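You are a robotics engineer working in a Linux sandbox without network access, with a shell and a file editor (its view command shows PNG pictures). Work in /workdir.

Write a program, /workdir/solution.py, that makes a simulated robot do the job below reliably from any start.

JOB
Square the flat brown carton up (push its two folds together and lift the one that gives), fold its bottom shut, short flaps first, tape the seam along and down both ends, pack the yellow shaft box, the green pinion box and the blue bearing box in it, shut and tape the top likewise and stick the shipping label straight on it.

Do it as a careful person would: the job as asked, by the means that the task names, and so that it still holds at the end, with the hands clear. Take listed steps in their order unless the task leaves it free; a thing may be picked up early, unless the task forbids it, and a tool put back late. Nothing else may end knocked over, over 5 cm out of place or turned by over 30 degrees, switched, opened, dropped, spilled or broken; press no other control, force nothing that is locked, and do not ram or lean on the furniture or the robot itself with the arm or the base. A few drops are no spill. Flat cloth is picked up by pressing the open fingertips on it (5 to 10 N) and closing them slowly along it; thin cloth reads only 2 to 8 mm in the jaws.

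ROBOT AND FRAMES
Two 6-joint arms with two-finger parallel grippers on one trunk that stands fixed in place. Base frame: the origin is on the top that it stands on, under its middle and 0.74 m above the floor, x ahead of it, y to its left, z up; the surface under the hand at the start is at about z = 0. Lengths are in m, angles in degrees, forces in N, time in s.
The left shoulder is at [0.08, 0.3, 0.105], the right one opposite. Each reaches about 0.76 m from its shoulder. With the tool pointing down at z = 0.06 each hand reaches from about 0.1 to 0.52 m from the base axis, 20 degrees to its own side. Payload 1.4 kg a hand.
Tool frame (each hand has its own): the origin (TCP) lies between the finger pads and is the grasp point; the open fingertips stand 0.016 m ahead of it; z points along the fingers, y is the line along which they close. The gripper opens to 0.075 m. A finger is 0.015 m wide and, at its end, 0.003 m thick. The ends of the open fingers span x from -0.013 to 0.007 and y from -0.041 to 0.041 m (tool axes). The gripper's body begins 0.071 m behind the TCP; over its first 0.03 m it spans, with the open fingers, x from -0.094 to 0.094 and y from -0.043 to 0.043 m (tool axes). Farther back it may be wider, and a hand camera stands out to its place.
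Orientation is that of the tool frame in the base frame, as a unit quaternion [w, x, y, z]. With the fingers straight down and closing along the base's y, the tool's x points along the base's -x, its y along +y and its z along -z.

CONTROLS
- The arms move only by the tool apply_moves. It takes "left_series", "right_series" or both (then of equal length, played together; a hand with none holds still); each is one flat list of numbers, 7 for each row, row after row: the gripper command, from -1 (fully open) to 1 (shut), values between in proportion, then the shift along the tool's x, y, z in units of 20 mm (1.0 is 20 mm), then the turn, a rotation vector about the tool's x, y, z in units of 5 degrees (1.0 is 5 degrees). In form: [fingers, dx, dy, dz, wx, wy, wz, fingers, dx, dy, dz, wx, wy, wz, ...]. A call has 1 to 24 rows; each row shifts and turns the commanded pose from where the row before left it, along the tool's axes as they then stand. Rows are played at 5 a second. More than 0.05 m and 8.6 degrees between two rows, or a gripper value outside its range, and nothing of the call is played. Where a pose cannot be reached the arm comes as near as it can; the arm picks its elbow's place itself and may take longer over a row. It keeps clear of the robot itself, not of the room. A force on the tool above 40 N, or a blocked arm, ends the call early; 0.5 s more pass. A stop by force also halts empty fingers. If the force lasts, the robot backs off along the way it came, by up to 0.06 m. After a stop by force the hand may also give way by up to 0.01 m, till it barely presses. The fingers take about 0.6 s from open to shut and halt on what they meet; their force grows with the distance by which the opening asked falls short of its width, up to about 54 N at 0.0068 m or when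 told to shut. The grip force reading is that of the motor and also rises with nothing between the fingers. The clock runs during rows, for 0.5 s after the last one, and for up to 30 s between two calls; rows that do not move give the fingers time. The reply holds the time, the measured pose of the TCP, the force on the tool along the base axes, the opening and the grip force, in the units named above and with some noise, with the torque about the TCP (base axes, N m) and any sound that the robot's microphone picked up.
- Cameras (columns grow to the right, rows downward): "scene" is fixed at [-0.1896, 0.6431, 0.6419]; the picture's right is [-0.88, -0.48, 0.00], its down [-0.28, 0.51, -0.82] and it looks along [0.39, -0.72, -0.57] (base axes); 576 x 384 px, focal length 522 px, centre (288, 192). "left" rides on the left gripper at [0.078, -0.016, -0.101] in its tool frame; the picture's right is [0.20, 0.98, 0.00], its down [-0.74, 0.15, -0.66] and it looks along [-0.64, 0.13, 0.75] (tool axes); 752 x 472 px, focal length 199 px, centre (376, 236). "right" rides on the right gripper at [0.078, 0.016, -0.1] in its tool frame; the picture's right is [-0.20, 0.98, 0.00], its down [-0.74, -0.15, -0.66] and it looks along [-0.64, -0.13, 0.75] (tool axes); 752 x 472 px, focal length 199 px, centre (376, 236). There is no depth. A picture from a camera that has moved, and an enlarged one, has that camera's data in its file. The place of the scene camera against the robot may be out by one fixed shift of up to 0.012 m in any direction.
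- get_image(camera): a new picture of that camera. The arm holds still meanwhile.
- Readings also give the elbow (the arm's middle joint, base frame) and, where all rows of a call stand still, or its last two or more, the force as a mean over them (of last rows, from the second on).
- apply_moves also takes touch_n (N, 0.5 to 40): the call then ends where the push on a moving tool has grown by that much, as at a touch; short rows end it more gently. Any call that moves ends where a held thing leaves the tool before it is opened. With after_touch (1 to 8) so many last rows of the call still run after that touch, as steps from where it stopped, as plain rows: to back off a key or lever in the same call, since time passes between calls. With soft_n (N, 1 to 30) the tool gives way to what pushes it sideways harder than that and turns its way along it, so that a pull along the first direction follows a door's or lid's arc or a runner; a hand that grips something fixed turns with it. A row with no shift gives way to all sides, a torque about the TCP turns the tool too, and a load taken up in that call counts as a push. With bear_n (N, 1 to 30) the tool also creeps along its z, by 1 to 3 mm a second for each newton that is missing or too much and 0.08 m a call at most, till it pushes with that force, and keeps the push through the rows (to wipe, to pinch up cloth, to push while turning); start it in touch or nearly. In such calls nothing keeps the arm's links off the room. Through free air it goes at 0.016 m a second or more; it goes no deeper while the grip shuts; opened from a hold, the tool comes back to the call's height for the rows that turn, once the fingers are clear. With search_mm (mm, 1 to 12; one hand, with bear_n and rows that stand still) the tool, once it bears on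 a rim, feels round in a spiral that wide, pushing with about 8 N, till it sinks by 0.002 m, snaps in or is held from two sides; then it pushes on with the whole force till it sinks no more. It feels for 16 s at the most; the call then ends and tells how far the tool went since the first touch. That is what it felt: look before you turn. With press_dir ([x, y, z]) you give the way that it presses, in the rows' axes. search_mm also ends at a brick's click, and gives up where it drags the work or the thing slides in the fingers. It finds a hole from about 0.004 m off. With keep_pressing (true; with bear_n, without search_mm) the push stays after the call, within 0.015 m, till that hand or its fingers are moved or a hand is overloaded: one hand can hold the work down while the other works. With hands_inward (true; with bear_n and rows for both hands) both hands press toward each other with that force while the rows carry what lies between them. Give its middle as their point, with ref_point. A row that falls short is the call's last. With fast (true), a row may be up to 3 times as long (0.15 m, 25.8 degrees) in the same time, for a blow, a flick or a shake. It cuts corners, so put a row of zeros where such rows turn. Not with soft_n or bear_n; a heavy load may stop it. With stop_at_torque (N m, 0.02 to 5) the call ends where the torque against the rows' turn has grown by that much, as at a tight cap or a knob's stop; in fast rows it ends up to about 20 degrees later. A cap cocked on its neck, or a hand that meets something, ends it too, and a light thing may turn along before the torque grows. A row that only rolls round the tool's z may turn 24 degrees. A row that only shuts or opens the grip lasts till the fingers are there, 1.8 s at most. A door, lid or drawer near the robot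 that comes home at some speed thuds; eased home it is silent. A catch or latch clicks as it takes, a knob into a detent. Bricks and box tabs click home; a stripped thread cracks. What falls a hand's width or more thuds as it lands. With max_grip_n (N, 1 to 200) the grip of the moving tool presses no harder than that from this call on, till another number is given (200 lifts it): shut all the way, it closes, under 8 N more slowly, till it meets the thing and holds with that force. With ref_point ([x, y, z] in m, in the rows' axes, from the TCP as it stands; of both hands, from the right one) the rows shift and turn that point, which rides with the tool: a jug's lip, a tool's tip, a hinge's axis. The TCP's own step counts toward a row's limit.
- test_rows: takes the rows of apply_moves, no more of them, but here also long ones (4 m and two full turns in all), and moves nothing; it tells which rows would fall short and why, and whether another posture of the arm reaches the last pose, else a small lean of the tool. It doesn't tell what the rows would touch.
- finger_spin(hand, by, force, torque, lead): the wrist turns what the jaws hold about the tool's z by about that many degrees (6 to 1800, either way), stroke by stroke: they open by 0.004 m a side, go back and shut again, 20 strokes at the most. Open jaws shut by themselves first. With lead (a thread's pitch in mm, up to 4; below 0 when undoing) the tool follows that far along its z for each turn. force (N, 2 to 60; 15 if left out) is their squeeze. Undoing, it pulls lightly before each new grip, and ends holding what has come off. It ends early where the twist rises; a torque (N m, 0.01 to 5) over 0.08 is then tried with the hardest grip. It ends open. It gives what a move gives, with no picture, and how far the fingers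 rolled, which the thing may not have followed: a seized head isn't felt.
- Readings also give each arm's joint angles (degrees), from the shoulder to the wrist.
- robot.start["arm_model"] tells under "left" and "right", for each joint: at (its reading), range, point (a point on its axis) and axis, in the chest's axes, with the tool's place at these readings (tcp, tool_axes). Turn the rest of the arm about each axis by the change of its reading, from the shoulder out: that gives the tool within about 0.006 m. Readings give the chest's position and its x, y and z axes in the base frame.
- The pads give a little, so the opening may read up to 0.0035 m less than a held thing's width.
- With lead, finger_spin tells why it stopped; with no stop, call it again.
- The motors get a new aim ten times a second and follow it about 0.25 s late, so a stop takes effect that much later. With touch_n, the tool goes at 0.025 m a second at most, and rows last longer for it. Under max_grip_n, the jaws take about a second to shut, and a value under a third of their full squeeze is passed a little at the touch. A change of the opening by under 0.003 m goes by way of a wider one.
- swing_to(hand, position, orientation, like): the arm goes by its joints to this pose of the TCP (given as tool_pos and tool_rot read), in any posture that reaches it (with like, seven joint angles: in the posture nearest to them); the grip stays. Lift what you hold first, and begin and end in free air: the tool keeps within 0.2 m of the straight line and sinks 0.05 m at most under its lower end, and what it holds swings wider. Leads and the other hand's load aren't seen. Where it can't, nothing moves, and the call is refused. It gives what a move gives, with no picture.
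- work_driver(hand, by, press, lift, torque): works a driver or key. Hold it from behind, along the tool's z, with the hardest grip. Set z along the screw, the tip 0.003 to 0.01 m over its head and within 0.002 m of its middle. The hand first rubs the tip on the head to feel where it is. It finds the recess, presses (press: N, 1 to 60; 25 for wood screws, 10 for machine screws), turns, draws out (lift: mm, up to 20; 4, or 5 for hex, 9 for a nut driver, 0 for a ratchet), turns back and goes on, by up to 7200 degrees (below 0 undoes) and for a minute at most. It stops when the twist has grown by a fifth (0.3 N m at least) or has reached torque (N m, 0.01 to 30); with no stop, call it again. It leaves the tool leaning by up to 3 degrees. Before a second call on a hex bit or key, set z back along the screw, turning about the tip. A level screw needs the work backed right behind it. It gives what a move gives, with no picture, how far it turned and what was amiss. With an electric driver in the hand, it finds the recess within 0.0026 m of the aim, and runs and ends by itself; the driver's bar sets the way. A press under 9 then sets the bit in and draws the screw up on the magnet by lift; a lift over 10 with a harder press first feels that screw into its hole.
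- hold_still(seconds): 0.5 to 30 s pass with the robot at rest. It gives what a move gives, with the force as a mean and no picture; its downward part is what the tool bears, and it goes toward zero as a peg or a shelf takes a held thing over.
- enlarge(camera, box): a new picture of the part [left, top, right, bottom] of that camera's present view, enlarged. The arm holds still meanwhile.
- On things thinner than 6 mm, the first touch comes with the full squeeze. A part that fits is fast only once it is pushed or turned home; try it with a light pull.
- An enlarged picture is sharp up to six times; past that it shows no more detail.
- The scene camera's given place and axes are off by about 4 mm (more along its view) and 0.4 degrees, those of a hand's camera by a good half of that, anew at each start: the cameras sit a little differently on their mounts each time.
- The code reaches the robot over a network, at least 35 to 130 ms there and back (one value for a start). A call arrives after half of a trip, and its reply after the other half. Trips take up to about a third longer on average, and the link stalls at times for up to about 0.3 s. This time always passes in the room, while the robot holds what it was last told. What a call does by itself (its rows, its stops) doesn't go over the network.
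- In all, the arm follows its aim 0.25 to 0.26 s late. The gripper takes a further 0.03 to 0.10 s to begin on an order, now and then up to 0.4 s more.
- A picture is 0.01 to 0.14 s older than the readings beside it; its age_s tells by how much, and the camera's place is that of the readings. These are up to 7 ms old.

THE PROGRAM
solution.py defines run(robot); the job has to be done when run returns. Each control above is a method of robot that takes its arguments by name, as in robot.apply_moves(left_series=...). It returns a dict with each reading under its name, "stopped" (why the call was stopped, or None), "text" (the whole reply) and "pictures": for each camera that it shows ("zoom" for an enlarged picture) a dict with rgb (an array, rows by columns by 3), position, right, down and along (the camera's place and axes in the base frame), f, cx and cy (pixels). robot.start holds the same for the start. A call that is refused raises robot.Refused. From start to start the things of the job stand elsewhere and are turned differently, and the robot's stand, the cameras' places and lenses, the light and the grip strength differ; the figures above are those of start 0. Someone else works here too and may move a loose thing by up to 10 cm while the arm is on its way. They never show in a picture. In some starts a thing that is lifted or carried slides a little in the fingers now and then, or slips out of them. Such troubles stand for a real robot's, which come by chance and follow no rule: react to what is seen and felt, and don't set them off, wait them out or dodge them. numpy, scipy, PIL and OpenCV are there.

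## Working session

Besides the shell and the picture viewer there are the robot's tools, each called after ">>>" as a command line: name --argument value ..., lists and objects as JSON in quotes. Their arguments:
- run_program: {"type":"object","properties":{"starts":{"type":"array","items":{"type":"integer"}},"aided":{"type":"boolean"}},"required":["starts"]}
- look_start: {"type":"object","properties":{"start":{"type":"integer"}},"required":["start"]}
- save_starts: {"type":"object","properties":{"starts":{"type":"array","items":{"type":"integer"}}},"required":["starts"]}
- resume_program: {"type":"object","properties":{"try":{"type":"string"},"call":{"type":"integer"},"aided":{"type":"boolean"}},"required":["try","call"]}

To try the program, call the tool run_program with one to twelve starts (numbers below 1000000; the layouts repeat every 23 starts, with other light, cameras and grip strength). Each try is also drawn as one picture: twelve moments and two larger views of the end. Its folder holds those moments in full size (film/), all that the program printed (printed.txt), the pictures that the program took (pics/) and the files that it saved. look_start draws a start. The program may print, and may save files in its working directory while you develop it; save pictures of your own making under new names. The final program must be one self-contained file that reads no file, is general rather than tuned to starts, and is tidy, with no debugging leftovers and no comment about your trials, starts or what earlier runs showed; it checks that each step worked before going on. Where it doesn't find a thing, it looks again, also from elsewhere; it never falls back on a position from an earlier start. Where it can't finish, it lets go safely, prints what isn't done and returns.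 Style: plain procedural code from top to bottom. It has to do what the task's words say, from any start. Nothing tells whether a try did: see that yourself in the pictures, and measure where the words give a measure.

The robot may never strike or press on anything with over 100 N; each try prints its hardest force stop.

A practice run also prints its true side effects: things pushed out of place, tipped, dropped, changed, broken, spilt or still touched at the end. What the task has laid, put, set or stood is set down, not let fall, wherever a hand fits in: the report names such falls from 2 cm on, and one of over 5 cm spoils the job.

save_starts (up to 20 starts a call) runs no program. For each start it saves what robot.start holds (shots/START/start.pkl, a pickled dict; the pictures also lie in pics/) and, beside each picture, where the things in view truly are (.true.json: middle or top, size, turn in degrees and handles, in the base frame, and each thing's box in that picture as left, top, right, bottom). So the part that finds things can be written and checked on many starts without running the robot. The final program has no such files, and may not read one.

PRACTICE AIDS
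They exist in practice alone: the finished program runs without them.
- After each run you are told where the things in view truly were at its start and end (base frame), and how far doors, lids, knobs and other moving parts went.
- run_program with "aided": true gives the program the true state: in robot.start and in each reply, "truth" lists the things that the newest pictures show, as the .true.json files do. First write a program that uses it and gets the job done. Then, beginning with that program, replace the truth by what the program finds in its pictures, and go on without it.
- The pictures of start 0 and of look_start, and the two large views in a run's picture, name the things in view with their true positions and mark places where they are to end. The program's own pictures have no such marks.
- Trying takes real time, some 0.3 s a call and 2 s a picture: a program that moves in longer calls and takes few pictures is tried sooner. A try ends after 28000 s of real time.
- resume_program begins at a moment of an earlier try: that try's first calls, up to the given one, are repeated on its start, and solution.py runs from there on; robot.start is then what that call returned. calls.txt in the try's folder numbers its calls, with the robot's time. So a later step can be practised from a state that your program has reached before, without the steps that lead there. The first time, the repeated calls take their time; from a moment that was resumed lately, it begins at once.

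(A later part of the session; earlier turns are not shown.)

```bash
cd /workdir; cat src/carton.py src/label.py; cat parts.txt; cat dr.sh; cat sum.sh
```

```text
# ---------------------------------------------------------------- handling the carton

CARTON = {"K": None, "corner": 2.0, "bottom": [0.0] * 4, "top": [0.0] * 4}
END = {"bottom": -1, "top": 1}
WORK, SEAM_HEADING = np.array([0.25, 0.0, 0.0]), 25.0
TAPER, HOLDER = "left", "right"     # As the gun lies, only the left hand can draw it along the seam away from the robot.


def carton_at(**changes):
    return carton_blocks(**{**CARTON, **changes})


def set_carton(**changes):
    CARTON.update(changes)
    WORLD["carton"] = carton_at()


def upper_end():
    return "top" if CARTON["K"][2, 2] > 0 else "bottom"


def on_table(K, height=0.0, **changes):
    lowest = min(T[2, 3] - np.abs(T[2, :3]) @ half for T, half in carton_at(K=K, **changes))
    return shifted(K, (height - lowest) * Z)


def facing(K, long):
    """Which of the two long or the two short walls is on each hand's side."""
    k = int(long)
    if (K @ carton_walls(90)[k][0])[1, 0] < 0:
        k += 2
    return {"left": k, "right": (k + 2) % 4}


def squeeze_plan(goal, lift):
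    """Both hands' poses before, on and after two walls. To lift, the fingers stand steeply: only their ends have grip."""
    K = CARTON["K"]
    share = np.clip(np.arange(-2, 9) / 6, 0, 1)
    path = np.array([K, K] + [on_table(blend(K, goal, s), lift) for s in share[2:-2]] + [goal, goal])
    tilts = np.linspace(-1, 1, 9) * (32 if lift else 72)
    toward, first, last = grid(np.arange(0, 360, 10), tilts, tilts)
    apart = np.outer([0.025] + [0] * 9 + [0.025], Z)
    holds = touching(apart, pointing(toward[:, None], first[:, None] + np.outer(last - first, share), 0), -Z, 0.06)
    room = np.array([0, 0.07, 0.036]) - 0.03 * np.abs(np.column_stack([0 * toward, cos(toward), sin(toward)]))
    handy = sum(T[2, :3] * max(0, 0.12 - T[2, 3]) + T[0, :3] * max(0, 0.3 - T[0, 3]) * (lift > 0) for T in (K, goal))
    options, outward = {}, {}
    for hand, k in facing(path[5], abs(path[5, 1, 1]) > abs(path[5, 1, 0])).items():
        wall = carton_walls(CARTON["corner"])[k][0]
        spots = pose(X * CARD / 2 + np.clip(handy @ wall[:3, :3], -room, room), frame(X, Y))
        options[hand], outward[hand] = path @ wall @ spots[:, None] @ holds, (path @ wall)[:, :3, 0]
    extra = (0.3 if lift else 0.8) * sin(toward) ** 4 + (first / 90) ** 4 + (last / 90) ** 4 + ((last - first) / 80) ** 2
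    return best_pair(options, 0.06, [carton_at(K=T) for T in path], dict.fromkeys(SIDE, extra)), outward


def carry(goal):
    """Take the carton between both hands and slide it to another pose, or lift it if it is to be tipped."""
    goal = on_table(goal)
    lift = 0.015 if goal[2, :3] @ CARTON["K"][2, :3] < 0.9 else 0.0
    tracks, outward = squeeze_plan(goal, lift)
    for hand in SIDE:
        GRIP[hand] = 0.06
        travel(hand, tracks[hand][0])
    carton_stayed()
    pressed = {hand: [pressing(hand, shifted(T, -0.004 * out), (at(T, TIP), -6 * out)) for T, out in zip(tracks[hand], outward[hand])]
               for hand in SIDE}
    move({hand: [tracks[hand][1], pressed[hand][1]] for hand in SIDE}, 0.06)
    sh("squeeze")  # DBG
    move({hand: pressed[hand][2:6] for hand in SIDE}, 0.06, 22)
    sh("half")  # DBG
    move({hand: pressed[hand][6:-1] for hand in SIDE}, 0.06, 22)
    sh("carried")  # DBG
    move({hand: tracks[hand][-2:] for hand in SIDE}, 0.06)
    set_carton(K=goal)


def level_pose(yaw):
    """The carton the same way up as it is, in the work place and with its length along a heading."""
    K = CARTON["K"]
    return pose(WORK, rot(Z, yaw + 180 * round((bearing(K[:3, 0]) - yaw) / 180)) @ rot(X, 0 if K[2, 2] > 0 else 180))


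def bring(goal):
    """Carry the carton to a pose, until it is seen to stand there."""
    for _ in range(4):
        before = CARTON["K"]
        distance, angle = gap(before, on_table(goal))
        if distance < 0.015 and angle < 6:
            return
        try:
            carry(goal)
        except NoRoom:
            carry(shifted(goal, 0.02 * X))
        see_carton((before, CARTON["corner"]))
        sh("brought", [])  # DBG
        if CARTON["K"][2, :3] @ goal[2, :3] < 0.9:
            break
    raise Trouble("the carton did not go where it should")


def turn_over(*poses):
    """Bring the carton to one pose after the other, from the one that has the same side up as it has now."""
    for K in poses[np.argmax([K[2, :3] @ CARTON["K"][2, :3] for K in poses]):]:
        bring(K)


def hinge_frame(k):
    """An upper flap's hinge: x outward, z along the open flap."""
    end, (T, _, height) = upper_end(), carton_walls(CARTON["corner"])[k]
    return CARTON["K"] @ T @ pose(END[end] * height / 2 * Z, rot(X, 0 if end == "top" else 180))


def flaps_at(angles):
    """The carton's blocks when some of the upper flaps, given by number, stand at other angles."""
    end = upper_end()
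    return carton_at(**{end: [angles.get(k, now) for k, now in enumerate(CARTON[end])]})


def flap_options(hinge, angles):
    """Ways to bend a flap with shut fingers: poses before it and on it, their cost, and the forces needed."""
    askew, tilt, raising, roll = grid(np.arange(-90, 91, 10), np.arange(20, 61, 5), (0, 15), np.arange(-45, 46, 15))
    F = hinge @ pose(R=rot(Y, -angles))
    F[0] = F[0] @ pose(0.025 * X)
    axes = pointing((bearing(-hinge[:3, 0]) + askew)[:, None], tilt[:, None] - np.outer(raising, angles / 135), roll[:, None])
    pushes = -np.interp(angles, (0, 30, 90), (1, 4, 4.5))[:, None] * F[:, :3, 0]
    return touching((F @ [CARD / 2, 0, 0.072, 1])[:, :3], axes, -F[:, :3, 0], 0.0), (askew / 100) ** 2 + (roll / 100) ** 2, pushes


def sweep(first, last, count=10):
    return np.array([first, *np.linspace(first, last, count)])


def approach(tracks):
    for hand, track in tracks.items():
        GRIP[hand] = 0.0
        travel(hand, track[0])


def bend(tracks, pushes, seconds):
    if move({hand: [pressing(hand, T, (at(T, TIP), push)) for T, push in zip(track, pushes[hand])][1:] for hand, track in tracks.items()}, 0.08):
        raise Trouble("a hand met something at the flaps")
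    pause(seconds)
    sh("bent")  # DBG


def push_flap(hand, k, angles):
    """Bend one flap and let it spring back."""
    ways, cost, push = flap_options(hinge_frame(k), angles)
    track = best_option(hand, ways, 0.0, [flaps_at({k: a}) for a in angles], [body_now(OTHER[hand])] * len(angles), cost)
    approach({hand: track})
    bend({hand: track}, {hand: push}, 3)
    go(hand, track[-2:0:-1])


def crease_short_flaps():
    """Bend both in so far that they spring back to level.

    Over the packed boxes the far one can't go that far. It is held down until a long flap leans over it."""
    flaps, side = facing(CARTON["K"], False), facing(CARTON["K"], True)[HOLDER]
    packed = upper_end() == "top"
    angles = {TAPER: sweep(0, 133 if packed else 148), HOLDER: sweep(0, 148)}
    options, extra, pushes = {}, {}, {}
    for hand in SIDE:
        options[hand], extra[hand], pushes[hand] = flap_options(hinge_frame(flaps[hand]) @ pose(0.025 * packed * Y), angles[hand])
    if packed:
        extra[TAPER] = extra[TAPER] + awkwardness(TAPER, options[TAPER][:, -1:], 0.0, [flaps_at({side: 50, flaps[TAPER]: 140})])
    tracks = best_pair(options, 0.0, [flaps_at({flaps[TAPER]: a, flaps[HOLDER]: b}) for a, b in zip(angles[TAPER], angles[HOLDER])], extra)
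    approach(tracks)
    carton_stayed()
    bend(tracks, pushes, 4)
    if packed:
        low = tracks[TAPER][-1]
        move({HOLDER: tracks[HOLDER][-2:3:-1], TAPER: [pressing(TAPER, low, (at(low, TIP), -9 * Z))] * 6}, 0.12)
        set_carton(top=[{flaps[TAPER]: 133, flaps[HOLDER]: 88}.get(k, 0) for k in range(4)])
        sh("held")  # DBG
        push_flap(HOLDER, side, sweep(0, 50, 4))
        tracks = {TAPER: np.array([*tracks[TAPER], low])}
    move({hand: track[-2:3:-1] for hand, track in tracks.items()}, 0.12)
    sh("free")  # DBG
    set_carton(**{upper_end(): [28 * (packed and k == side) if k % 2 else 88 for k in range(4)]})


def crease_long_flaps():
    """Bend both down flat; they spring back half way.

    One that already leans in goes first. It then holds the short flaps and the carton down for the other one."""
    flaps = facing(CARTON["K"], True)
    now = {hand: CARTON[upper_end()][k] for hand, k in flaps.items()}
    angles = {hand: sweep(min(now[hand], 25), 90, 7) for hand in SIDE}
    second, first = sorted(SIDE, key=now.get)
    if now[first] > now[second] + 15:
        angles = {first: np.append(angles[first], [90] * 7), second: np.insert(angles[second], 1, [angles[second][0]] * 7)}
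    options, extra, pushes = {}, {}, {}
    for hand in SIDE:
        options[hand], extra[hand], pushes[hand] = flap_options(hinge_frame(flaps[hand]), angles[hand])
    pushes[first][8:] *= 2.3
    tracks = best_pair(options, 0.0, [flaps_at({flaps["left"]: a, flaps["right"]: b}) for a, b in zip(angles["left"], angles["right"])], extra)
    approach(tracks)
    carton_stayed()
    bend(tracks, pushes, 4)
    move({first: tracks[first][6:1:-1], second: tracks[second][-2:-7:-1]}, 0.12)
    sh("free")  # DBG
    set_carton(**{upper_end(): [88, 50, 88, 50]})


# ---------------------------------------------------------------- the label

PINCH = np.array([-0.037, -0.003, 0.0])


def labeller():
    return nearer_hand(PLACE[LABEL][:3, 3])


def label_frame():
    """Where the label is to lie: on the long flap that is farther from the feeder."""
    return seam_frame() @ pose(-0.045 * SIDE[labeller()] * Y)


def laying_way():
    """Poses of the label's pinched end: down on to the flap with the free end first, then back off it."""
    places = ((-0.029, 0.08), (-0.029, 0.055), (-0.034, 0.043), (-0.041, 0.028), (-0.045, 0.01), (-0.055, 0.015), (-0.085, 0.024))
    return label_frame() @ pose([(x, 0, z) for x, z in places], rot(Y, 27))


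def take_label():
    """Pinch the end that stands out from the feeder. Returns the tool's pose against that end."""
    hand = labeller()
    GRIP[hand] = 0.03
    search(LABEL, hand, PLACE[LABEL][:3, 3])
    askew, slope, side = grid(np.arange(-55, 56, 5), np.arange(15, 46, 6), (1, -1))
    holds = placing(np.zeros(3), frame(heading(askew), np.outer(side, Z)))
    pinches = PLACE[LABEL] @ pose(PINCH, rot(Y, slope)) @ holds
    extra = awkwardness(hand, laying_way()[::2] @ holds[:, None], 0.01, [carton_at()] * 4) + (askew / 90) ** 2 + (slope / 50) ** 4
    before, T = best_option(hand, np.stack([pinches @ pose(-0.035 * Z), pinches], 1), 0.03, extra=extra, but=[LABEL])
    held = holds[np.argmin(np.abs(pinches - T).sum((1, 2)))]
    k = np.argmin(np.abs(pinches - T).sum((1, 2))); print("   pinch", askew[k], slope[k], side[k], extra[k].round(2))  # DBG
    travel(hand, before)
    go(hand, T, 0.04)
    jaws(hand, 0.0, max_grip_n=200)
    out = -PLACE[LABEL][:3, 0]
    go(hand, [raised(hand, shifted(T, d * out), height) for d, height in ((0.02, 0.02), (0.03, 0.04), (0.04, 0.08))], 0.03)
    carrying(hand, carried(inv(held), np.vstack([string_of((0, y, 0), (0.08, y, -0.015), 0.012, 4) for y in (-0.028, 0.028)])))
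    lab("lifted")  # DBG
    return held


def press_label(x, y):
    """Press the free hand's fingertips on a place of the label. Returns the way back."""
    hand = OTHER[labeller()]
    toward, tilt = grid(np.arange(70, 111, 10), np.arange(10, 41, 5))
    options = label_frame() @ touching(np.array([x, y, 0]), pointing(-SIDE[hand] * toward, tilt, 0), -Z, 0.03)
    high, low = best_option(hand, np.stack([shifted(options, 0.03 * Z), options], 1), 0.03, [carton_at()] * 2, [body_now(OTHER[hand])] * 2)
    GRIP[hand] = 0.03
    travel(hand, high)
    go(hand, [low, pressing(hand, low, (at(low, TIP), -8 * Z))], 0.05)
    pause(1)
    lab("pressed")  # DBG
    return [low, high]


def check_label():
    """Make sure that the whole label lies on the top, square with the carton."""
    hand, S = OTHER[labeller()], seam_frame()
    picture = look(hand, at(S, (0, 0.06 * SIDE[hand], 0.2)), label_frame()[:3, 3])
    x, y = np.meshgrid(np.arange(-0.11, 0.11, 0.001), SIDE[hand] * np.arange(-0.07, 0.085, 0.001))
    top = sampled(picture, at(S, np.stack([x, y, 0 * x], -1)))
    paper = cv2.morphologyEx(np.uint8(top["colours"] & BROWN == 0) & top["seen"], cv2.MORPH_OPEN, np.ones((15, 15)))
    _, size, angle = cv2.minAreaRect(cv2.findNonZero(paper)) if paper.any() else (0, (0, 0), 0)
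    print("   label seen", np.round(_), np.round(size), round(wrap(angle, 90), 1), paper.sum())  # DBG
    if paper.sum() * 0.001 ** 2 < 0.7 * LABEL_SIZE[0] * LABEL_SIZE[1] or abs(wrap(angle, 90)) > 8:
        raise Trouble("the label does not lie straight on the carton")


def stick_label():
    """Lay its free end on a flap, lower the rest, and press it on with the other hand before letting go."""
    hand, presser = labeller(), OTHER[labeller()]
    try:
        if not len(LOAD[hand]):
            if hand != TAPER:
                bring(level_pose(70))
            STATE["label hold"] = take_label()
        way = laying_way() @ STATE["label hold"]
        travel(hand, way[0])
        carton_stayed()
        lab("above")  # DBG
        go(hand, way[1:5], 0.03)
    except Slipped:
        carrying(hand)
        raise
    carrying(hand)
    back = press_label(0.018, 0)
    jaws(hand, 0.01)
    go(hand, way[5:], 0.03)
    travel(hand, rest_pose(hand))
    go(presser, back, 0.05)
    for aside in (-0.02, 0.02):
        go(presser, press_label(-0.018, aside), 0.05)
    see_carton()
    lab("end")  # DBG
    check_label()
src/kin.py src/shapes.py src/motion.py src/pictures.py src/calibrate.py src/fit.py src/see.py src/carton.py src/steps.py src/tape.py src/label.py src/room.py src/main.py
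#!/bin/bash
timeout 500 python3 /workdir/dry.py "$@" 2>&1 | grep -v "^\[\|touch\|settle\|pick\| set " | sed -E 's/pair [0-9]+ [0-9]+ cost/P/; s/option (l|r)[a-z]+ [0-9]+ cost/\1/; s/margin /m/; s/room /r/; s/== call [0-9]+:/==/; s/\b0\././g' | cut -c1-130 | tr '\n' '|' | sed 's/  */ /g'; echo
#!/bin/bash
# sum.sh RUN : troubles of each start
for d in /workdir/runs/$1*; do echo "## $(basename $d)"; W=${W:-110} ./lg.sh $(basename $d) | grep "stayed \.\(0[2-9]\|[1-9]\)\|Could\|label seen\|stop:\|clipped\| at [a-z_<]*.*:[0-9]\| tape [#.]\|Error\|File\|Done\|Not done\|TEXT" | sed -E 's/#{12,}/#+/g; s/stopped in row [0-9]+ //; s/; the commanded.*//' | uniq -c | sed 's/^ *1 //; s/^ *//' | tr '\n' ';' | cut -c1-${C:-1100}; echo; done
```

```bash
cd /workdir; cat src/tape.py; cat off.py
```

```text
# ---------------------------------------------------------------- taping

def seam_frame():
    """In the middle of the carton's upper face, x along the seam and away from the robot."""
    K = CARTON["K"]
    return flat_pose(K[0, 3], K[1, 3], wrap(bearing(K[:3, 0]), 180), K[2, 3] + (HEIGHT + CARD) / 2)


def gun_hold(hand):
    """How to hold the gun where it lies and where it is to lie: from straight above, or leaning as far as the reach asks for."""
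    holds = GUN_HOLD @ pose(R=rot(Y, -np.arange(0, 41, 4)))
    margins = [inverse(hand, G @ holds)[1] for G in (PLACE[GUN], STATE.get("gun rest", PLACE[GUN]))]
    return holds[np.argmax(np.minimum(np.min(margins, 0), 14))]


def gun_lifted(hand, T):
    inward = heading(bearing(arm_base(hand) - T[:3, 3]))
    return shifted(T, np.outer((0.025, 0.09), Z) + np.outer((0.01, 0.07), inward))


def take_gun(hand):
    GRIP[hand] = 0.075
    for _ in range(3):
        travel(hand, raised(hand, PLACE[GUN] @ gun_hold(hand), 0.07))
        if still_there(GUN, hand):
            break
    STATE["gun hold"] = gun_hold(hand)
    STATE.setdefault("gun home", PLACE[GUN])
    STATE.setdefault("gun rest", PLACE[GUN])
    T = PLACE[GUN] @ STATE["gun hold"]
    GRIP[hand] = 0.06
    go(hand, [raised(hand, T, 0.06), shifted(T, 0.025 * Z), T], 0.08)
    jaws(hand, 0.0, max_grip_n=200)
    if abs(opening(hand) - 0.022) > 0.006:
        raise Slipped("the tape gun is not in the fingers")
    carrying(hand, carried(inv(STATE["gun hold"]), GUN_BALLS), 3.9)
    del WORLD[GUN]
    go(hand, gun_lifted(hand, T), 0.08)


def put_gun_down(hand):
    T = STATE["gun rest"] @ STATE["gun hold"]
    low, high = gun_lifted(hand, T)
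    travel(hand, high)
    go(hand, [low, shifted(T, 0.006 * Z)], 0.08)
    carrying(hand)
    go(hand, T, 0.02)
    jaws(hand, 0.06)
    go(hand, [shifted(T, 0.025 * Z), raised(hand, T, 0.07)])
    put(GUN, STATE["gun rest"])
    still_there(GUN, hand)
    if gap(PLACE[GUN] @ STATE["gun hold"], T)[0] > 0.035:
        raise Slipped("the tape gun does not lie where it should")
    del STATE["gun rest"]


def gun_frame(S, x, z, lean):
    return S @ pose((x, 0, z), rot(Y, -lean) @ np.column_stack([-X, Z, Y]))


def gun_pose(S, x, z, lean, ahead=0.0, up=0.0):
    """The command that brings the roller to a place in the seam's plane and lets it press ahead and upward."""
    T = gun_frame(S, x, z, lean) @ STATE["gun hold"]
    return pressing(TAPER, T, (at(S, (x, 0, z)), S[:3, :3] @ (ahead, 0, up)))


# The roller's way: place along the seam, height over it, the handle's slope, and the push ahead and upward.
# It rounds the far edge with little force, for there the soft arm would let it run away.
OUT = LENGTH / 2 + CARD + ROLLER
ONTO_THE_END = [(-OUT - 0.025, -0.024, 76, 0, 0), (-OUT, -0.024, 76, 1, 0), (-OUT, -0.024, 76, 5, 0)]
UP_THE_END = [(-OUT, height, 76, 5.5, 0) for height in (-0.024, -0.048, -0.002)]
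OVER_THE_EDGE = [(-OUT, height, 76, 4.4, 0) for height in np.arange(0.007, 0.05, 0.007)]
ONTO_THE_SEAM = [(-OUT + 0.026, ROLLER, 76, 0.5, -1), (-OUT + 0.026, ROLLER, 76, 0.7, -5), (-0.09, ROLLER, 77, 0.7, -6.5)]
ALONG_THE_SEAM = [(-0.06, ROLLER, 77, 0.5, -6.5), (0, ROLLER, 68, 0.5, -6.5), (0.06, ROLLER, 54, 0.5, -6.5)]
ROUND_THE_EDGE = [(0.118, ROLLER, 40, 0.3, -6), (OUT - ROLLER, ROLLER, 35, 0, -2.5), (OUT + 0.008, 0.004, 32, 0, -1), (OUT + 0.006, -0.01, 28, 0, -0.5)]
DOWN_THE_END = [(OUT, -0.013, 25, -6.5, -0.5), (OUT, -0.055, 27, -6.5, -0.5)]
CUT_OFF = [(OUT, -0.05, slope, -4, 0) for slope in (45, 53, 60, 66)]


def swept(S, way):
    """The balls that the arm with the gun fills on a way."""
    poses = np.array([gun_pose(S, *step[:3]) for step in way])
    return arm_balls(TAPER, inverse(TAPER, poses)[0], gripper_balls(TAPER)).reshape(-1, 4)


def roller():
    return (inv(seam_frame()) @ tool(TAPER) @ inv(STATE["gun hold"]))[:3, 3]


def holding(T, ahead=1.0):
    """The command with which the free hand holds the carton down against the roller's push.

    An arm that is told to be more than 0.1 m from where it is counts as blocked."""
    told = pressing(HOLDER, T, (at(T, TIP), -(16 if abs(ahead) >= 1 else 12) * Z - 0.3 * ahead * seam_frame()[:3, 0]))
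    return blend(T, told, min(1, 0.093 / gap(T, told)[0]))


def roll(way, held):
    """Lead the gun along a way, steering it back to the seam, while the other hand keeps pressing. Returns what was heard."""
    steer, heard = STATE["steer"], ""
    for step in way:
        for _ in range(2):
            stopped = move({TAPER: gun_pose(seam_frame() @ pose(steer), *step), HOLDER: holding(held, step[3])}, 0.05, 22)
            heard += STATE["reply"].get("heard", "")
            gunlog(step)  # DBG
            if not stopped:
                break
        _, aside, height = roller()
        if step[0] < 0.1 and (abs(aside) > 0.028 or height < step[1] - 0.025):
            go(TAPER, tool(TAPER), 0.08)
            raise Trouble("the roller has run off the seam")
        steer[1] = np.clip(steer[1] - 0.5 * aside, -0.012, 0.012)
    return heard


def hold_down(spots, towards, rolls, width, way):
    """Press the free hand's fingers on the carton, where the gun will pass them by. Returns the pose that touches.

    Open fingers come from higher up, astride the seam, and take both long flaps down with them."""
    hand, S, astride = HOLDER, seam_frame(), width > 0.05
    k, toward, tilt, roll = grid(range(len(spots)), towards, np.arange(10, 61, 5), rolls)
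    options = S @ touching(np.array(spots)[k], pointing(toward, tilt, roll), -Z, width)
    blocks = [carton_at(**{upper_end(): [90] * 4})] * 2
    high, low = best_option(hand, np.stack([shifted(options, (0.065 if astride else 0.03) * Z), options], 1), width, blocks,
                            [swept(S, way) + (0, 0, 0, 0.018)] * 2, tilt / 150)
    GRIP[hand] = width
    travel(hand, high)
    if astride:
        carton_stayed()
    go(hand, [low, holding(low)], 0.06)
    set_carton(**{upper_end(): [90] * 4})
    sh("hold", [hand])  # DBG
    return low


def lay_tape():
    """Up the near end, along the seam and down the far end. Where the roller meets the card tells how to correct its way."""
    steer = STATE["steer"] = np.zeros(3)
    held = hold_down([(0.088, 0, 0)], np.arange(-35, 36, 5), 0, 0.075, UP_THE_END + ONTO_THE_SEAM)
    roll(ONTO_THE_END, held)
    steer[0] = np.clip(roller()[0] + OUT - 0.004, -0.015, 0.018)
    roll(UP_THE_END, held)
    steer[0] = np.clip(roller()[0] + OUT - 0.004, steer[0], steer[0] + 0.006)
    for step in OVER_THE_EDGE:
        if roller()[0] - steer[0] < 0.013 - OUT:
            roll([step], held)
    roll(ONTO_THE_SEAM, held)
    go(HOLDER, [held, shifted(held, 0.03 * Z)], 0.08)
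    held = hold_down([(x, -0.063, 0) for x in (-0.03, 0, 0.03)], np.arange(50, 131, 10), (-90, 0, 90), 0.01, ONTO_THE_SEAM + ALONG_THE_SEAM + ROUND_THE_EDGE + DOWN_THE_END)
    roll(ALONG_THE_SEAM, held)
    steer[2] = top = np.clip(roller()[2] - ROLLER, -0.008, 0.015)
    for _ in range(3):
        roll(ROUND_THE_EDGE, held)
        steer[2] -= np.clip(roller()[2] - top - ROUND_THE_EDGE[-1][1], 0, 0.008)
        roll(DOWN_THE_END[:1], held)
        if roller()[2] < top + 0.004:
            break
        steer[2] -= 0.005
    roll(DOWN_THE_END[1:], held)
    for step in CUT_OFF:
        if "snap" in roll([step], held):
            break
    roll([(OUT + 0.05, -0.06, step[2], 0, 0), (OUT + 0.05, 0.03, 58, 0, 0)], held)
    go(HOLDER, [held, shifted(held, 0.03 * Z)], 0.08)


def with_gun(hand, *actions):
    """Take the gun, do some things with it and put it down; take it up again whenever it slips out on the way."""
    STATE["gun hand"] = hand
    for action in (*actions, lambda: put_gun_down(hand)):
        for tries_left in (3, 2, 1, 0):
            try:
                if not WEIGHT[hand]:
                    take_gun(hand)
                action()
                break
            except Slipped:
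                lost(GUN, hand)
                if not tries_left or action is lay_tape:
                    raise


def is_taped(tails):
    """Whether tape shows all along the seam and so far down both ends. Taped card is richer in colour."""
    S, end = seam_frame(), LENGTH / 2 + CARD
    along, across = np.arange(-end - tails, end + tails, 0.002), np.linspace(-0.07, 0.07, 71)
    below = np.maximum(np.abs(along) - end, 0)
    track = np.column_stack([np.clip(along, -end, end), 0 * along, -below])
    outward = np.where(below[:, None] > 0, np.outer(np.sign(along), X), Z)
    pictures = [look(TAPER, at(S, (0.22, 0.12, 0.06)), at(S, (0.1, 0, -0.03))),
                look(HOLDER, at(S, (-0.25, -0.12, 0.12)), at(S, (-0.1, 0, -0.03)))]
    taped = np.zeros(len(track), bool)
    for picture in pictures + overview():
        strip = sampled(picture, at(S, track[:, None] + np.outer(across, Y)))
        richness = np.log((strip["rgb"][..., 0] + 1.0) / (strip["rgb"][..., 2] + 1.0))
        plain = np.median(richness[:, np.abs(across) > 0.045], 1)
        sides = [np.median(richness[:, np.abs(across - y) < 0.005], 1) for y in (-0.007, 0.007)]
        in_view = np.sum(outward * unit(at(inv(S), picture["pose"][:3, 3]) - track), 1) > 0.3
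        taped |= in_view & (plain > 0.2) & (np.minimum(*sides) > plain + 0.2)
    print("   tape", "".join("#" if t else "." for t in taped[::2]))  # DBG
    return np.convolve(taped, np.ones(5), "valid").all()


def taping_pose():
    """The carton in the work place, swung round the holding arm so far that the gun's handle will clear what stands beyond it."""
    def room(swing):
        S = swing @ flat_pose(*WORK[:2], SEAM_HEADING, HEIGHT)
        return min(0.03, off_blocks(carried(gun_frame(S, *DOWN_THE_END[-1][:3]), GUN_BALLS), things("carton", GUN, *BOXES)))

    swings = pose(arm_base(HOLDER), rot(Z, range(8))) @ pose(-arm_base(HOLDER))
    return max(swings, key=room) @ level_pose(SEAM_HEADING)


def tape_seam():
    """Lay a strip along the seam, and another one if that has left a gap."""
    for tails in (0.056, 0.038, 0.038):
        bring(taping_pose())
        with_gun(TAPER, lambda: travel(TAPER, gun_pose(seam_frame(), -OUT - 0.04, 0, 76)), lay_tape)
        mark("tape laid")  # DBG
        see_carton()
        if is_taped(tails):
            return
    raise Trouble("the tape does not cover the seam")


def fold_shut():
    """Short flaps first, then the long ones, which stay half up until they are taped."""
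    for _ in range(5):
        flaps = CARTON[upper_end()]
        if min(flaps[0::2]) < 70 and max(flaps[1::2]) < 40:
            bring(level_pose(SEAM_HEADING if upper_end() == "top" else 90))
            crease_short_flaps()
        elif min(flaps[1::2]) < 40:
            bring(level_pose(SEAM_HEADING) if upper_end() == "top" else taping_pose())
            crease_long_flaps()
        else:
            return
        see_carton()
        mark("flaps")  # DBG
    raise Trouble("the flaps do not stay down")
# offline helpers
import json,glob,pickle,sys,os
from PIL import Image
for f in open('/workdir/parts.txt').read().split(): exec(open('/workdir/'+f).read())
np.set_printoptions(precision=4,suppress=True,linewidth=200)
def load(path):
    path=sorted(glob.glob('/workdir/'+path))[0].rsplit('.',1)[0]
    d=json.load(open(path+'.json')); d['rgb']=np.array(Image.open(path+'.png').convert('RGB')); d['pose']=camera_pose(dict(d,camera='scene')); return d
def tp(p, head=0, tilt=0, roll=0):
    return pose(p, rot(Z, head) @ rot(Y, 180 - tilt) @ rot(Z, -roll))
def save(im,name='a'): Image.fromarray(im).save(f'/workdir/v/{name}.png')
def fake(ql=None,qr=None):
    """offline robot state"""
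    r={'clock':0}
    for h,q in (('left',ql),('right',qr)):
        T=forward(h,rest_pose(h) if q is None else q)[0]; x,y,z,w=Rotation.from_matrix(T[:3,:3]).as_quat()
        r[h+'_tool_pos']=T[:3,3]; r[h+'_tool_rot']=[w,x,y,z]; r[h+'_width']=0.0; carrying(h); set_aim(h,T); GRIP[h]=0.075
    STATE['reply']=r
def cam(eye,look=(0.22,0,0.12),f=700,W=480,H=400):
    z=unit(np.subtract(look,eye)); R=frame(z,-Z if abs(z[2])<0.99 else -X); return dict(pose=pose(eye,R),f=f,cx=W/2,cy=H/2,W=W,H=H)
def render(c,balls,blocks):
    W,H=c['W'],c['H']; d=unit(rays(c,np.stack(np.meshgrid(np.arange(W),np.arange(H)),-1))); e=c['pose'][:3,3]
    t=np.where(d[...,2]<0,-e[2]/np.minimum(d[...,2],-1e-6),9); P=e+d*t[...,None]
    im=np.zeros((H,W,3))+(150+20*((np.floor(P[...,0]*10)+np.floor(P[...,1]*10))%2))[...,None]; dep=t.copy(); light=unit([0.3,-0.5,0.8])
    for T,h in blocks:
        o=at(inv(T),e); dd=d@T[:3,:3]; dd=np.where(np.abs(dd)<1e-9,1e-9,dd); t1=(-h-o)/dd; t2=(h-o)/dd; lo=np.minimum(t1,t2); tn=lo.max(-1); ok=(tn<np.maximum(t1,t2).min(-1))&(tn<dep)&(tn>0)
        s=0.55+0.45*np.abs(T[:3,:3].T@light)[lo.argmax(-1)]; im[ok]=s[ok][:,None]*[220,160,90]; dep[ok]=tn[ok]
    for B,col in zip(balls,([90,120,255],[90,220,120],[255,80,80],[200,200,200])):
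        for b in B:
            u,v=project(c,b[:3]); r=b[3]*c['f']/max(0.05,np.linalg.norm(b[:3]-e))*1.4+2; sl=np.s_[max(0,int(v-r)):max(0,int(v+r)),max(0,int(u-r)):max(0,int(u+r))]
            m=d[sl]@(b[:3]-e); disc=m**2-np.sum((b[:3]-e)**2)+b[3]**2; tn=m-np.sqrt(np.maximum(disc,0)); ok=(disc>0)&(tn<dep[sl])
            n=(e+d[sl]*tn[...,None]-b[:3])/b[3]; im[sl][ok]=(0.6+0.4*(n@light))[ok][:,None]*col; dep[sl][ok]=tn[ok]
    return im.clip(0,255).astype(np.uint8)
def body(hand,T,w=0.0,load=np.zeros((0,4))):
    return arm_balls(hand,inverse(hand,T)[0],np.vstack([finger_balls(w),palm_balls(hand),load]))
def tr(s):
    d={}
    for c in ('scene','left','right'):
        for t in json.load(open(f'/workdir/shots/{s}/pics/000_{c}.true.json'))['things']: d[t['name']]=t
    return d
def restore(run,n):
    S=pickle.load(open(sorted(glob.glob(f'/workdir/runs/{run}*/snaps.pkl'))[-1],'rb')); v=pickle.loads(S[n]); fake()
    for k,x in v.items():
        if k!='n' and k in globals(): globals()[k].update(x)
    r=STATE['reply']
    for h in SIDE:
        T=as_read(h,AIM[h]); x,y,z,w=Rotation.from_matrix(T[:3,:3]).as_quat(); r[h+'_tool_pos']=T[:3,3]; r[h+'_tool_rot']=[w,x,y,z]; r[h+'_width']=GRIP[h]
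def recs(run,t0,t1,hand=None):
    for h,c,A,T,F,M,why in pickle.load(open(sorted(glob.glob(f'/workdir/runs/{run}*/rec.pkl'))[-1],'rb')):
        if t0<=c<=t1 and hand in (None,h): print(h[0],round(c),A[:3,3].round(3),inverse(h,A)[0].round().astype(int),round(inverse(h,A)[1]),(inverse(h,T)[0]-inverse(h,A)[0]).round().astype(int),np.round(F).astype(int),(why or '')[:30])
def pics(run, rgb=True):
    d=sorted(glob.glob(f'/workdir/runs/{run}'))[-1]; P=pickle.load(open(d+'/pics.pkl','rb'))
    fs=sorted(glob.glob(d+'/pics/*.png'),key=lambda f:int(os.path.basename(f).split('_')[0]))[-len(P):]
    for p,f in zip(P,fs):
        j=json.load(open(f[:-3]+'json')); assert np.allclose(j['position'],p['position'],atol=1e-3) and abs(j['f']-p['f'])<1,(f,p['n'])
        p['file']=f
        if rgb: p['rgb']=np.array(Image.open(f).convert('RGB'))
    return P
def mosaic(ims,cols,W,name='a'):
    H=W*2//3; S=Image.new('RGB',(cols*W,H*((len(ims)+cols-1)//cols)))
    for k,im in enumerate(ims):
        im=Image.fromarray(im); s=min(W/im.width,H/im.height); S.paste(im.resize((int(im.width*s),int(im.height*s)),Image.LANCZOS),(k%cols*W,k//cols*H))
    S.save(f'/workdir/v/{name}.png')
class Rb: pass
def session(run):
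    """pictures of a run, prepared with no errors known"""
    s=int(run.split('start')[1]); fake(); r=Rb(); f=glob.glob(f'/workdir/runs/{run}/start.pkl'); r.start=pickle.load(open(f[0] if f else f'/workdir/shots/{s}/start.pkl','rb')); connect(r)
    for h in SIDE: JOINT_ERROR[h]=np.zeros(6); BASE_ERROR[h]=np.zeros(3)
    for c in CAMERA_ERROR: CAMERA_ERROR[c]=pose()
    P=pics(run); again(P); return P
def again(P):
    for p in P:
        STATE['reply']=p['reply']
        for h in SIDE: GRIP[h]=opening(h)
        prepared(p)
def ready(s):
    P=session(f'058_start{s}')
    for k,v in pickle.load(open('/workdir/cal058.pkl','rb'))[s].items(): globals()[k].update(v)
    again(P); T={}
    for p in P: T.update(p['truth'])
    return P,T
SEEN={}
exec('def true_pose'+open('/workdir/src/dbg.py').read().split('def true_pose')[1])
def shots(run):
    """pictures of a run with the errors that it found itself"""
    fake(); S=pickle.load(open(f'/workdir/runs/{run}/snaps.pkl','rb')); v=pickle.loads(S[max(S)])
    for k in ('HOME','EYE','JOINT_ERROR','BASE_ERROR','CAMERA_ERROR','TINT','STATE'): globals()[k].update(v[k])
    P=pics(run)
    for p in P:
        p['snap']=pickle.loads(S[max(k for k in S if k<=p['n'])]); STATE['reply']=p['reply']
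        for k in ('GRIP','LOAD'): globals()[k].update(p['snap'][k])
        prepared(p)
    return P
def recal(P):
    solve_errors(P[:22])
    for p in P: p['pose']=camera_pose(p)
def masked(p):
    im=p['rgb'].copy(); e=p['robot']^(cv2.erode(np.uint8(p['robot']),np.ones((3,3)))>0); im[e]=(255,0,255); return im
def jac(hand,T,point):
    q=inverse(hand,T)[0]; _,(sh,el,wr,ce)=forward(hand,q); ac=heading(q[0]+90)
    axes=np.array([Z,ac,ac,ac,unit(np.cross(ce-wr,ac)),-T[:3,2]]); pts=np.array([arm_base(hand),sh,el,wr,ce,ce]); return np.cross(axes,point-pts)
def forces(run,n,t0,t1):
    restore(run,n); S=seam_frame(); out={}
    for h,c,A,T,F,M,why in pickle.load(open(f'/workdir/runs/{run}/rec.pkl','rb')):
        if t0<=c<=t1:
            gun=h==TAPER; p=(T@inv(STATE['gun hold']))[:3,3] if gun else at(T,TIP)
            tq=np.radians(inverse(h,A)[0]-inverse(h,T)[0])*STIFFNESS; w=np.array([.3,.3,.3,1,1,1])
            f=np.linalg.lstsq(jac(h,T,p)*w[:,None],tq*w,rcond=None)[0]
            out.setdefault(c,[]).append(f"{h[0]} {(1000*at(inv(S),p)).round().astype(int)} f{(f@S[:3,:3]).round(1)} F{(-np.array(F)@S[:3,:3]).round().astype(int)}"+(f" tq{tq.round(1)}" if gun else ''))
    for c,v in out.items(): print(round(c),re.sub(' +',' ',' | '.join(v)))
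def unfolded(p,gain=1.3):
    CARTON.update(p['snap']['CARTON']); S=seam_frame(); end=0.124
    along, across = np.arange(-end - 0.11, end + 0.11, 0.001), np.linspace(-0.09, 0.09, 181)
    below = np.maximum(np.abs(along) - end, 0)
    track = np.stack(np.broadcast_arrays(np.clip(along, -end, end)[:, None], across, -below[:, None]), -1)
    s=sampled(p,at(S,track)); im=np.uint8(np.clip(s['rgb']*gain,0,255)); im[s['seen']==0]//=2; im[[110,358],:15]=255; return im
```

```bash
cd /workdir; cat src/shapes.py | sed -n 1,130p; ls /tmp/*.py | tail -20; ls -t /tmp/*.py | head -3
```

```text
# ---------------------------------------------------------------- shapes: balls for the robot, blocks for the rest

TIP = np.array([-0.003, 0.0, 0.016])
MAST = np.array([(-0.26 * z, 0, z, 0.055 if z < 0.1 else 0.03) for z in np.arange(0.02, 0.7, 0.04)])


def string_of(a, b, radius, count):
    points = np.linspace(a, b, count, axis=-2)
    return np.concatenate([points, np.full_like(points[..., :1], radius)], -1)


def finger_balls(width):
    """Balls (x, y, z, radius) that fill the fingers, in the tool's frame."""
    balls = []
    for z, back in ((0.013, -0.010), (0.003, -0.016), (-0.009, -0.024), (-0.022, -0.032), (-0.037, -0.045), (-0.056, -0.084)):
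        radius = 0.0015 + 0.15 * (0.016 - z)
        front = 0.005 - radius
        for y in (width / 2 + radius, -width / 2 - radius):
            balls.append(string_of((front, y, z), (back, y, z), radius, 2 + int((front - back) / 0.022)))
    return np.vstack(balls)


def palm_balls(hand):
    """Balls that fill the gripper's body and its camera, in the tool's frame."""
    camera = np.array([0.086, -0.017 * SIDE[hand], -0.11])
    parts = [string_of((-0.044, 0, -0.11), (-0.044, 0, -0.175), 0.032, 3),
             string_of((0, 0, -0.122), camera, 0.008, 6)[:-1], [(*camera, 0.014)]]
    return np.vstack(parts + [string_of((x, -0.032, -0.08), (x, 0.032, -0.08), 0.016, 3) for x in (-0.076, -0.044, -0.012)])


def arm_balls(hand, q, gripper):
    """The given balls of the gripper followed by the arm's, in the base frame."""
    T, (shoulder, elbow, wrist, centre) = forward(hand, q)
    across = heading(np.asarray(q, float)[..., 0] + 90)
    outward = np.cross(centre - wrist, across) / WRIST
    up = np.cross(unit(wrist - elbow), across)
    points = gripper[:, :3] @ np.swapaxes(T[..., :3, :3], -1, -2) + T[..., None, :3, 3]
    return np.concatenate([np.concatenate([points, np.broadcast_to(gripper[:, 3:], points[..., :1].shape)], -1),
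                           string_of(centre + 0.035 * outward, centre + 0.066 * outward, 0.034, 2),
                           string_of(wrist, (wrist + centre) / 2 + 0.015 * outward, 0.043, 2),
                           string_of(elbow + 0.045 * up + 0.22 * (wrist - elbow), wrist, 0.036, 6),
                           string_of(elbow, elbow, 0.05, 1), string_of(elbow, shoulder, 0.038, 7)], -2)


def foot_balls(hand):
    return string_of(arm_base(hand), arm_base(hand) - 0.07 * Z, 0.045, 2)


def block(T, size):
    return T, np.asarray(size, float) / 2


def foot_plate(hand):
    return block(pose(arm_base(hand) * (1, 1, 0)), (0.072, 0.2, 0.12))


def off_blocks(balls, blocks):
    """The least distance between a set of balls (or each of many sets) and some blocks."""
    least = np.full(balls.shape[:-2], 1.0)
    for T, half in blocks:
        beyond = np.abs((balls[..., :3] - T[:3, 3]) @ T[:3, :3]) - half
        x, y, z = beyond[..., 0], beyond[..., 1], beyond[..., 2]
        outside = np.sqrt(np.maximum(x, 0) ** 2 + np.maximum(y, 0) ** 2 + np.maximum(z, 0) ** 2)
        least = np.minimum(least, np.min(outside + np.minimum(np.maximum(np.maximum(x, y), z), 0) - balls[..., 3], -1))
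    return least


def off_balls(balls, others):
    squares = (np.sum(balls[..., :3] ** 2, -1)[..., :, None] + np.sum(others[..., :3] ** 2, -1)[..., None, :]
               - 2 * balls[..., :3] @ np.swapaxes(others[..., :3], -1, -2))
    return np.min(np.sqrt(np.maximum(squares, 0)) - balls[..., :, None, 3] - others[..., None, :, 3], (-1, -2))


def off_table(balls):
    return np.min(balls[..., 2] - balls[..., 3], -1)


# ---------------------------------------------------------------- the carton
# Its frame lies in its middle: x along the long walls, z from the bottom to the top. Walls and flaps are
# numbered round z, beginning with the short wall at +x. A flap is open at 0 degrees and shut at 90.

LENGTH, WIDTH, HEIGHT, CARD, FLAP = 0.24, 0.17, 0.102, 0.004, 0.086


def carton_walls(corner):
    """For each wall its frame (x outward, z toward the top), length and height, at a corner angle (90 is square)."""
    slant = heading(-corner) * WIDTH / 2
    walls = []
    for k, (middle, outward) in enumerate(((X * LENGTH / 2, 90 - corner), (-slant, 90), (-X * LENGTH / 2, 270 - corner), (slant, 270))):
        T = pose(middle + heading(outward) * CARD / 2, rot(Z, outward))
        walls.append((T, LENGTH, HEIGHT) if k % 2 else (T, WIDTH, HEIGHT - 2 * CARD))
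    return walls


def carton_blocks(K, corner=90.0, bottom=(0, 0, 0, 0), top=(0, 0, 0, 0)):
    """The four walls, the four bottom flaps and the four top flaps."""
    walls = carton_walls(corner)
    blocks = [block(K @ T, (CARD, length, height)) for T, length, height in walls]
    for end, angles in ((-1, bottom), (1, top)):
        for (T, length, height), angle in zip(walls, angles):
            hinge = K @ T @ pose(end * height / 2 * Z, rot(Y, -end * angle))
            blocks.append(block(hinge @ pose(end * FLAP / 2 * Z), (CARD, length - 0.006, FLAP)))
    return blocks


# ---------------------------------------------------------------- the tape gun
# Its frame lies in the roller's middle: x along the handle toward the roller, z up as it lies on the table.

ROLLER, ROLL, HUB, GUN_LEVEL = 0.012, 0.053, 0.036, 0.029
ROLL_MIDDLE, HANDLE_ROOT, HANDLE_END = np.array([[-0.1025, 0.0595, 0], [-0.1615, 0.0335, 0], [-0.295, 0.0335, 0]])
GUN_HOLD = pose((-0.1795, 0.0335, -0.007), frame(-Z, -Y))
GUN_BALLS = np.vstack([string_of(-0.017 * Z, 0.017 * Z, ROLLER, 3), string_of(HANDLE_ROOT, HANDLE_END + 0.015 * X, 0.018, 5),
                       string_of((-0.03, 0.018, 0), (-0.05, 0.035, 0), 0.024, 2),
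                       [(*(ROLL_MIDDLE + 0.028 * heading(a)), 0.03) for a in range(0, 360, 60)]])


def carried(T, balls):
    return np.column_stack([at(T, balls[:, :3]), balls[:, 3]])


# ---------------------------------------------------------------- the leaflet
# It leans back over a foot plate. Its frame lies in the plate's middle, x toward its back.

LEAFLET_FOOT, LEAFLET_LEAN = np.array([0.193, 0.42, 0.004]), 30


def leaflet_blocks(T):
    return [block(T @ pose((-0.02, 0, 0.133), rot(Y, LEAFLET_LEAN)), (0.004, 0.42, 0.305)), block(T, LEAFLET_FOOT)]
/tmp/ed2.py
/tmp/fitv.py
/tmp/l1.py
/tmp/l2.py
/tmp/m.py
/tmp/mkset.py
/tmp/t.py
/tmp/t1.py
/tmp/t2.py
/tmp/t3.py
/tmp/t4.py
/tmp/t5.py
/tmp/t6.py
/tmp/t7.py
/tmp/t8.py
/tmp/t9.py
/tmp/v1.py
/tmp/v2.py
/tmp/v3.py
/tmp/v4.py
/tmp/a.py
/tmp/fitv.py
/tmp/mkset.py
```

```bash
cd /workdir; cat /tmp/a.py; grep -n "^BOXES" -A3 src/*.py
```

```text
exec(open('/workdir/off.py').read())
fake(); d=tr(0)
def with_gun(h): raise Trouble('')
import io,contextlib
for x,y,yaw in [(0.18,-0.1,90),(0.19,-0.15,90),(0.19,-0.19,90),(0.2,-0.16,60),(0.17,-0.1,120),(0.19,0.15,90),(0.2,0.2,90),(0.2,0.16,120),(0.22,0.18,60),(0.22,0.22,90)]:
    WORLD.clear(); put(LABEL,true_pose(LABEL,d)); put_leaflet(flat_pose(0.509,-0.15,0)); put(GUN,gun_lying(0.48,0.34,-90))
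    set_carton(K=pose(WORK+0.053*Z,rot(Z,70)),corner=90,bottom=[90]*4,top=[90]*4)
    K=pose((x,y,0.053),rot(Z,yaw)); o=io.StringIO()
    with contextlib.redirect_stdout(o):
        try: squeeze_plan(K,0)
        except Trouble: pass
        set_carton(K=K)
        try: pass_gun('left',pose())
        except Trouble: pass
    L=true_pose(LEAFLET,d); L[2,3]=0; pts=np.vstack([p for p,_ in carton_shape()]); pts=np.column_stack([pts,0*pts[:,0]])
    print(x,y,yaw,re.sub(r'\s+',' ',o.getvalue()),round(off_blocks(pts,leaflet_blocks(L)),3),round(off_blocks(pts,[foot_plate(h) for h in SIDE]),3))
src/aid.py:2:BOXES = {"yellow shaft box": (0.165, 0.036, 0.034), "green pinion box": (0.054, 0.054, 0.03), "blue bearing box": (0.052, 0.052, 0.02)}
src/aid.py-3-PLACE = {}
src/aid.py-4-def put(name, T, size):
src/aid.py-5-    PLACE[name] = T
--
src/see.py:5:BOXES = {"yellow shaft box": (0.165, 0.036, 0.034), "green pinion box": (0.054, 0.054, 0.03), "blue bearing box": (0.052, 0.052, 0.02)}
src/see.py-6-GUN, LABEL, LEAFLET = "tape gun", "shipping label", "leaflet"
src/see.py-7-LABEL_SIZE, FEEDER_HEIGHT = np.array([0.1, 0.076, 0.0]), 0.075      # the label's x points on to its feeder
src/see.py-8-
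```

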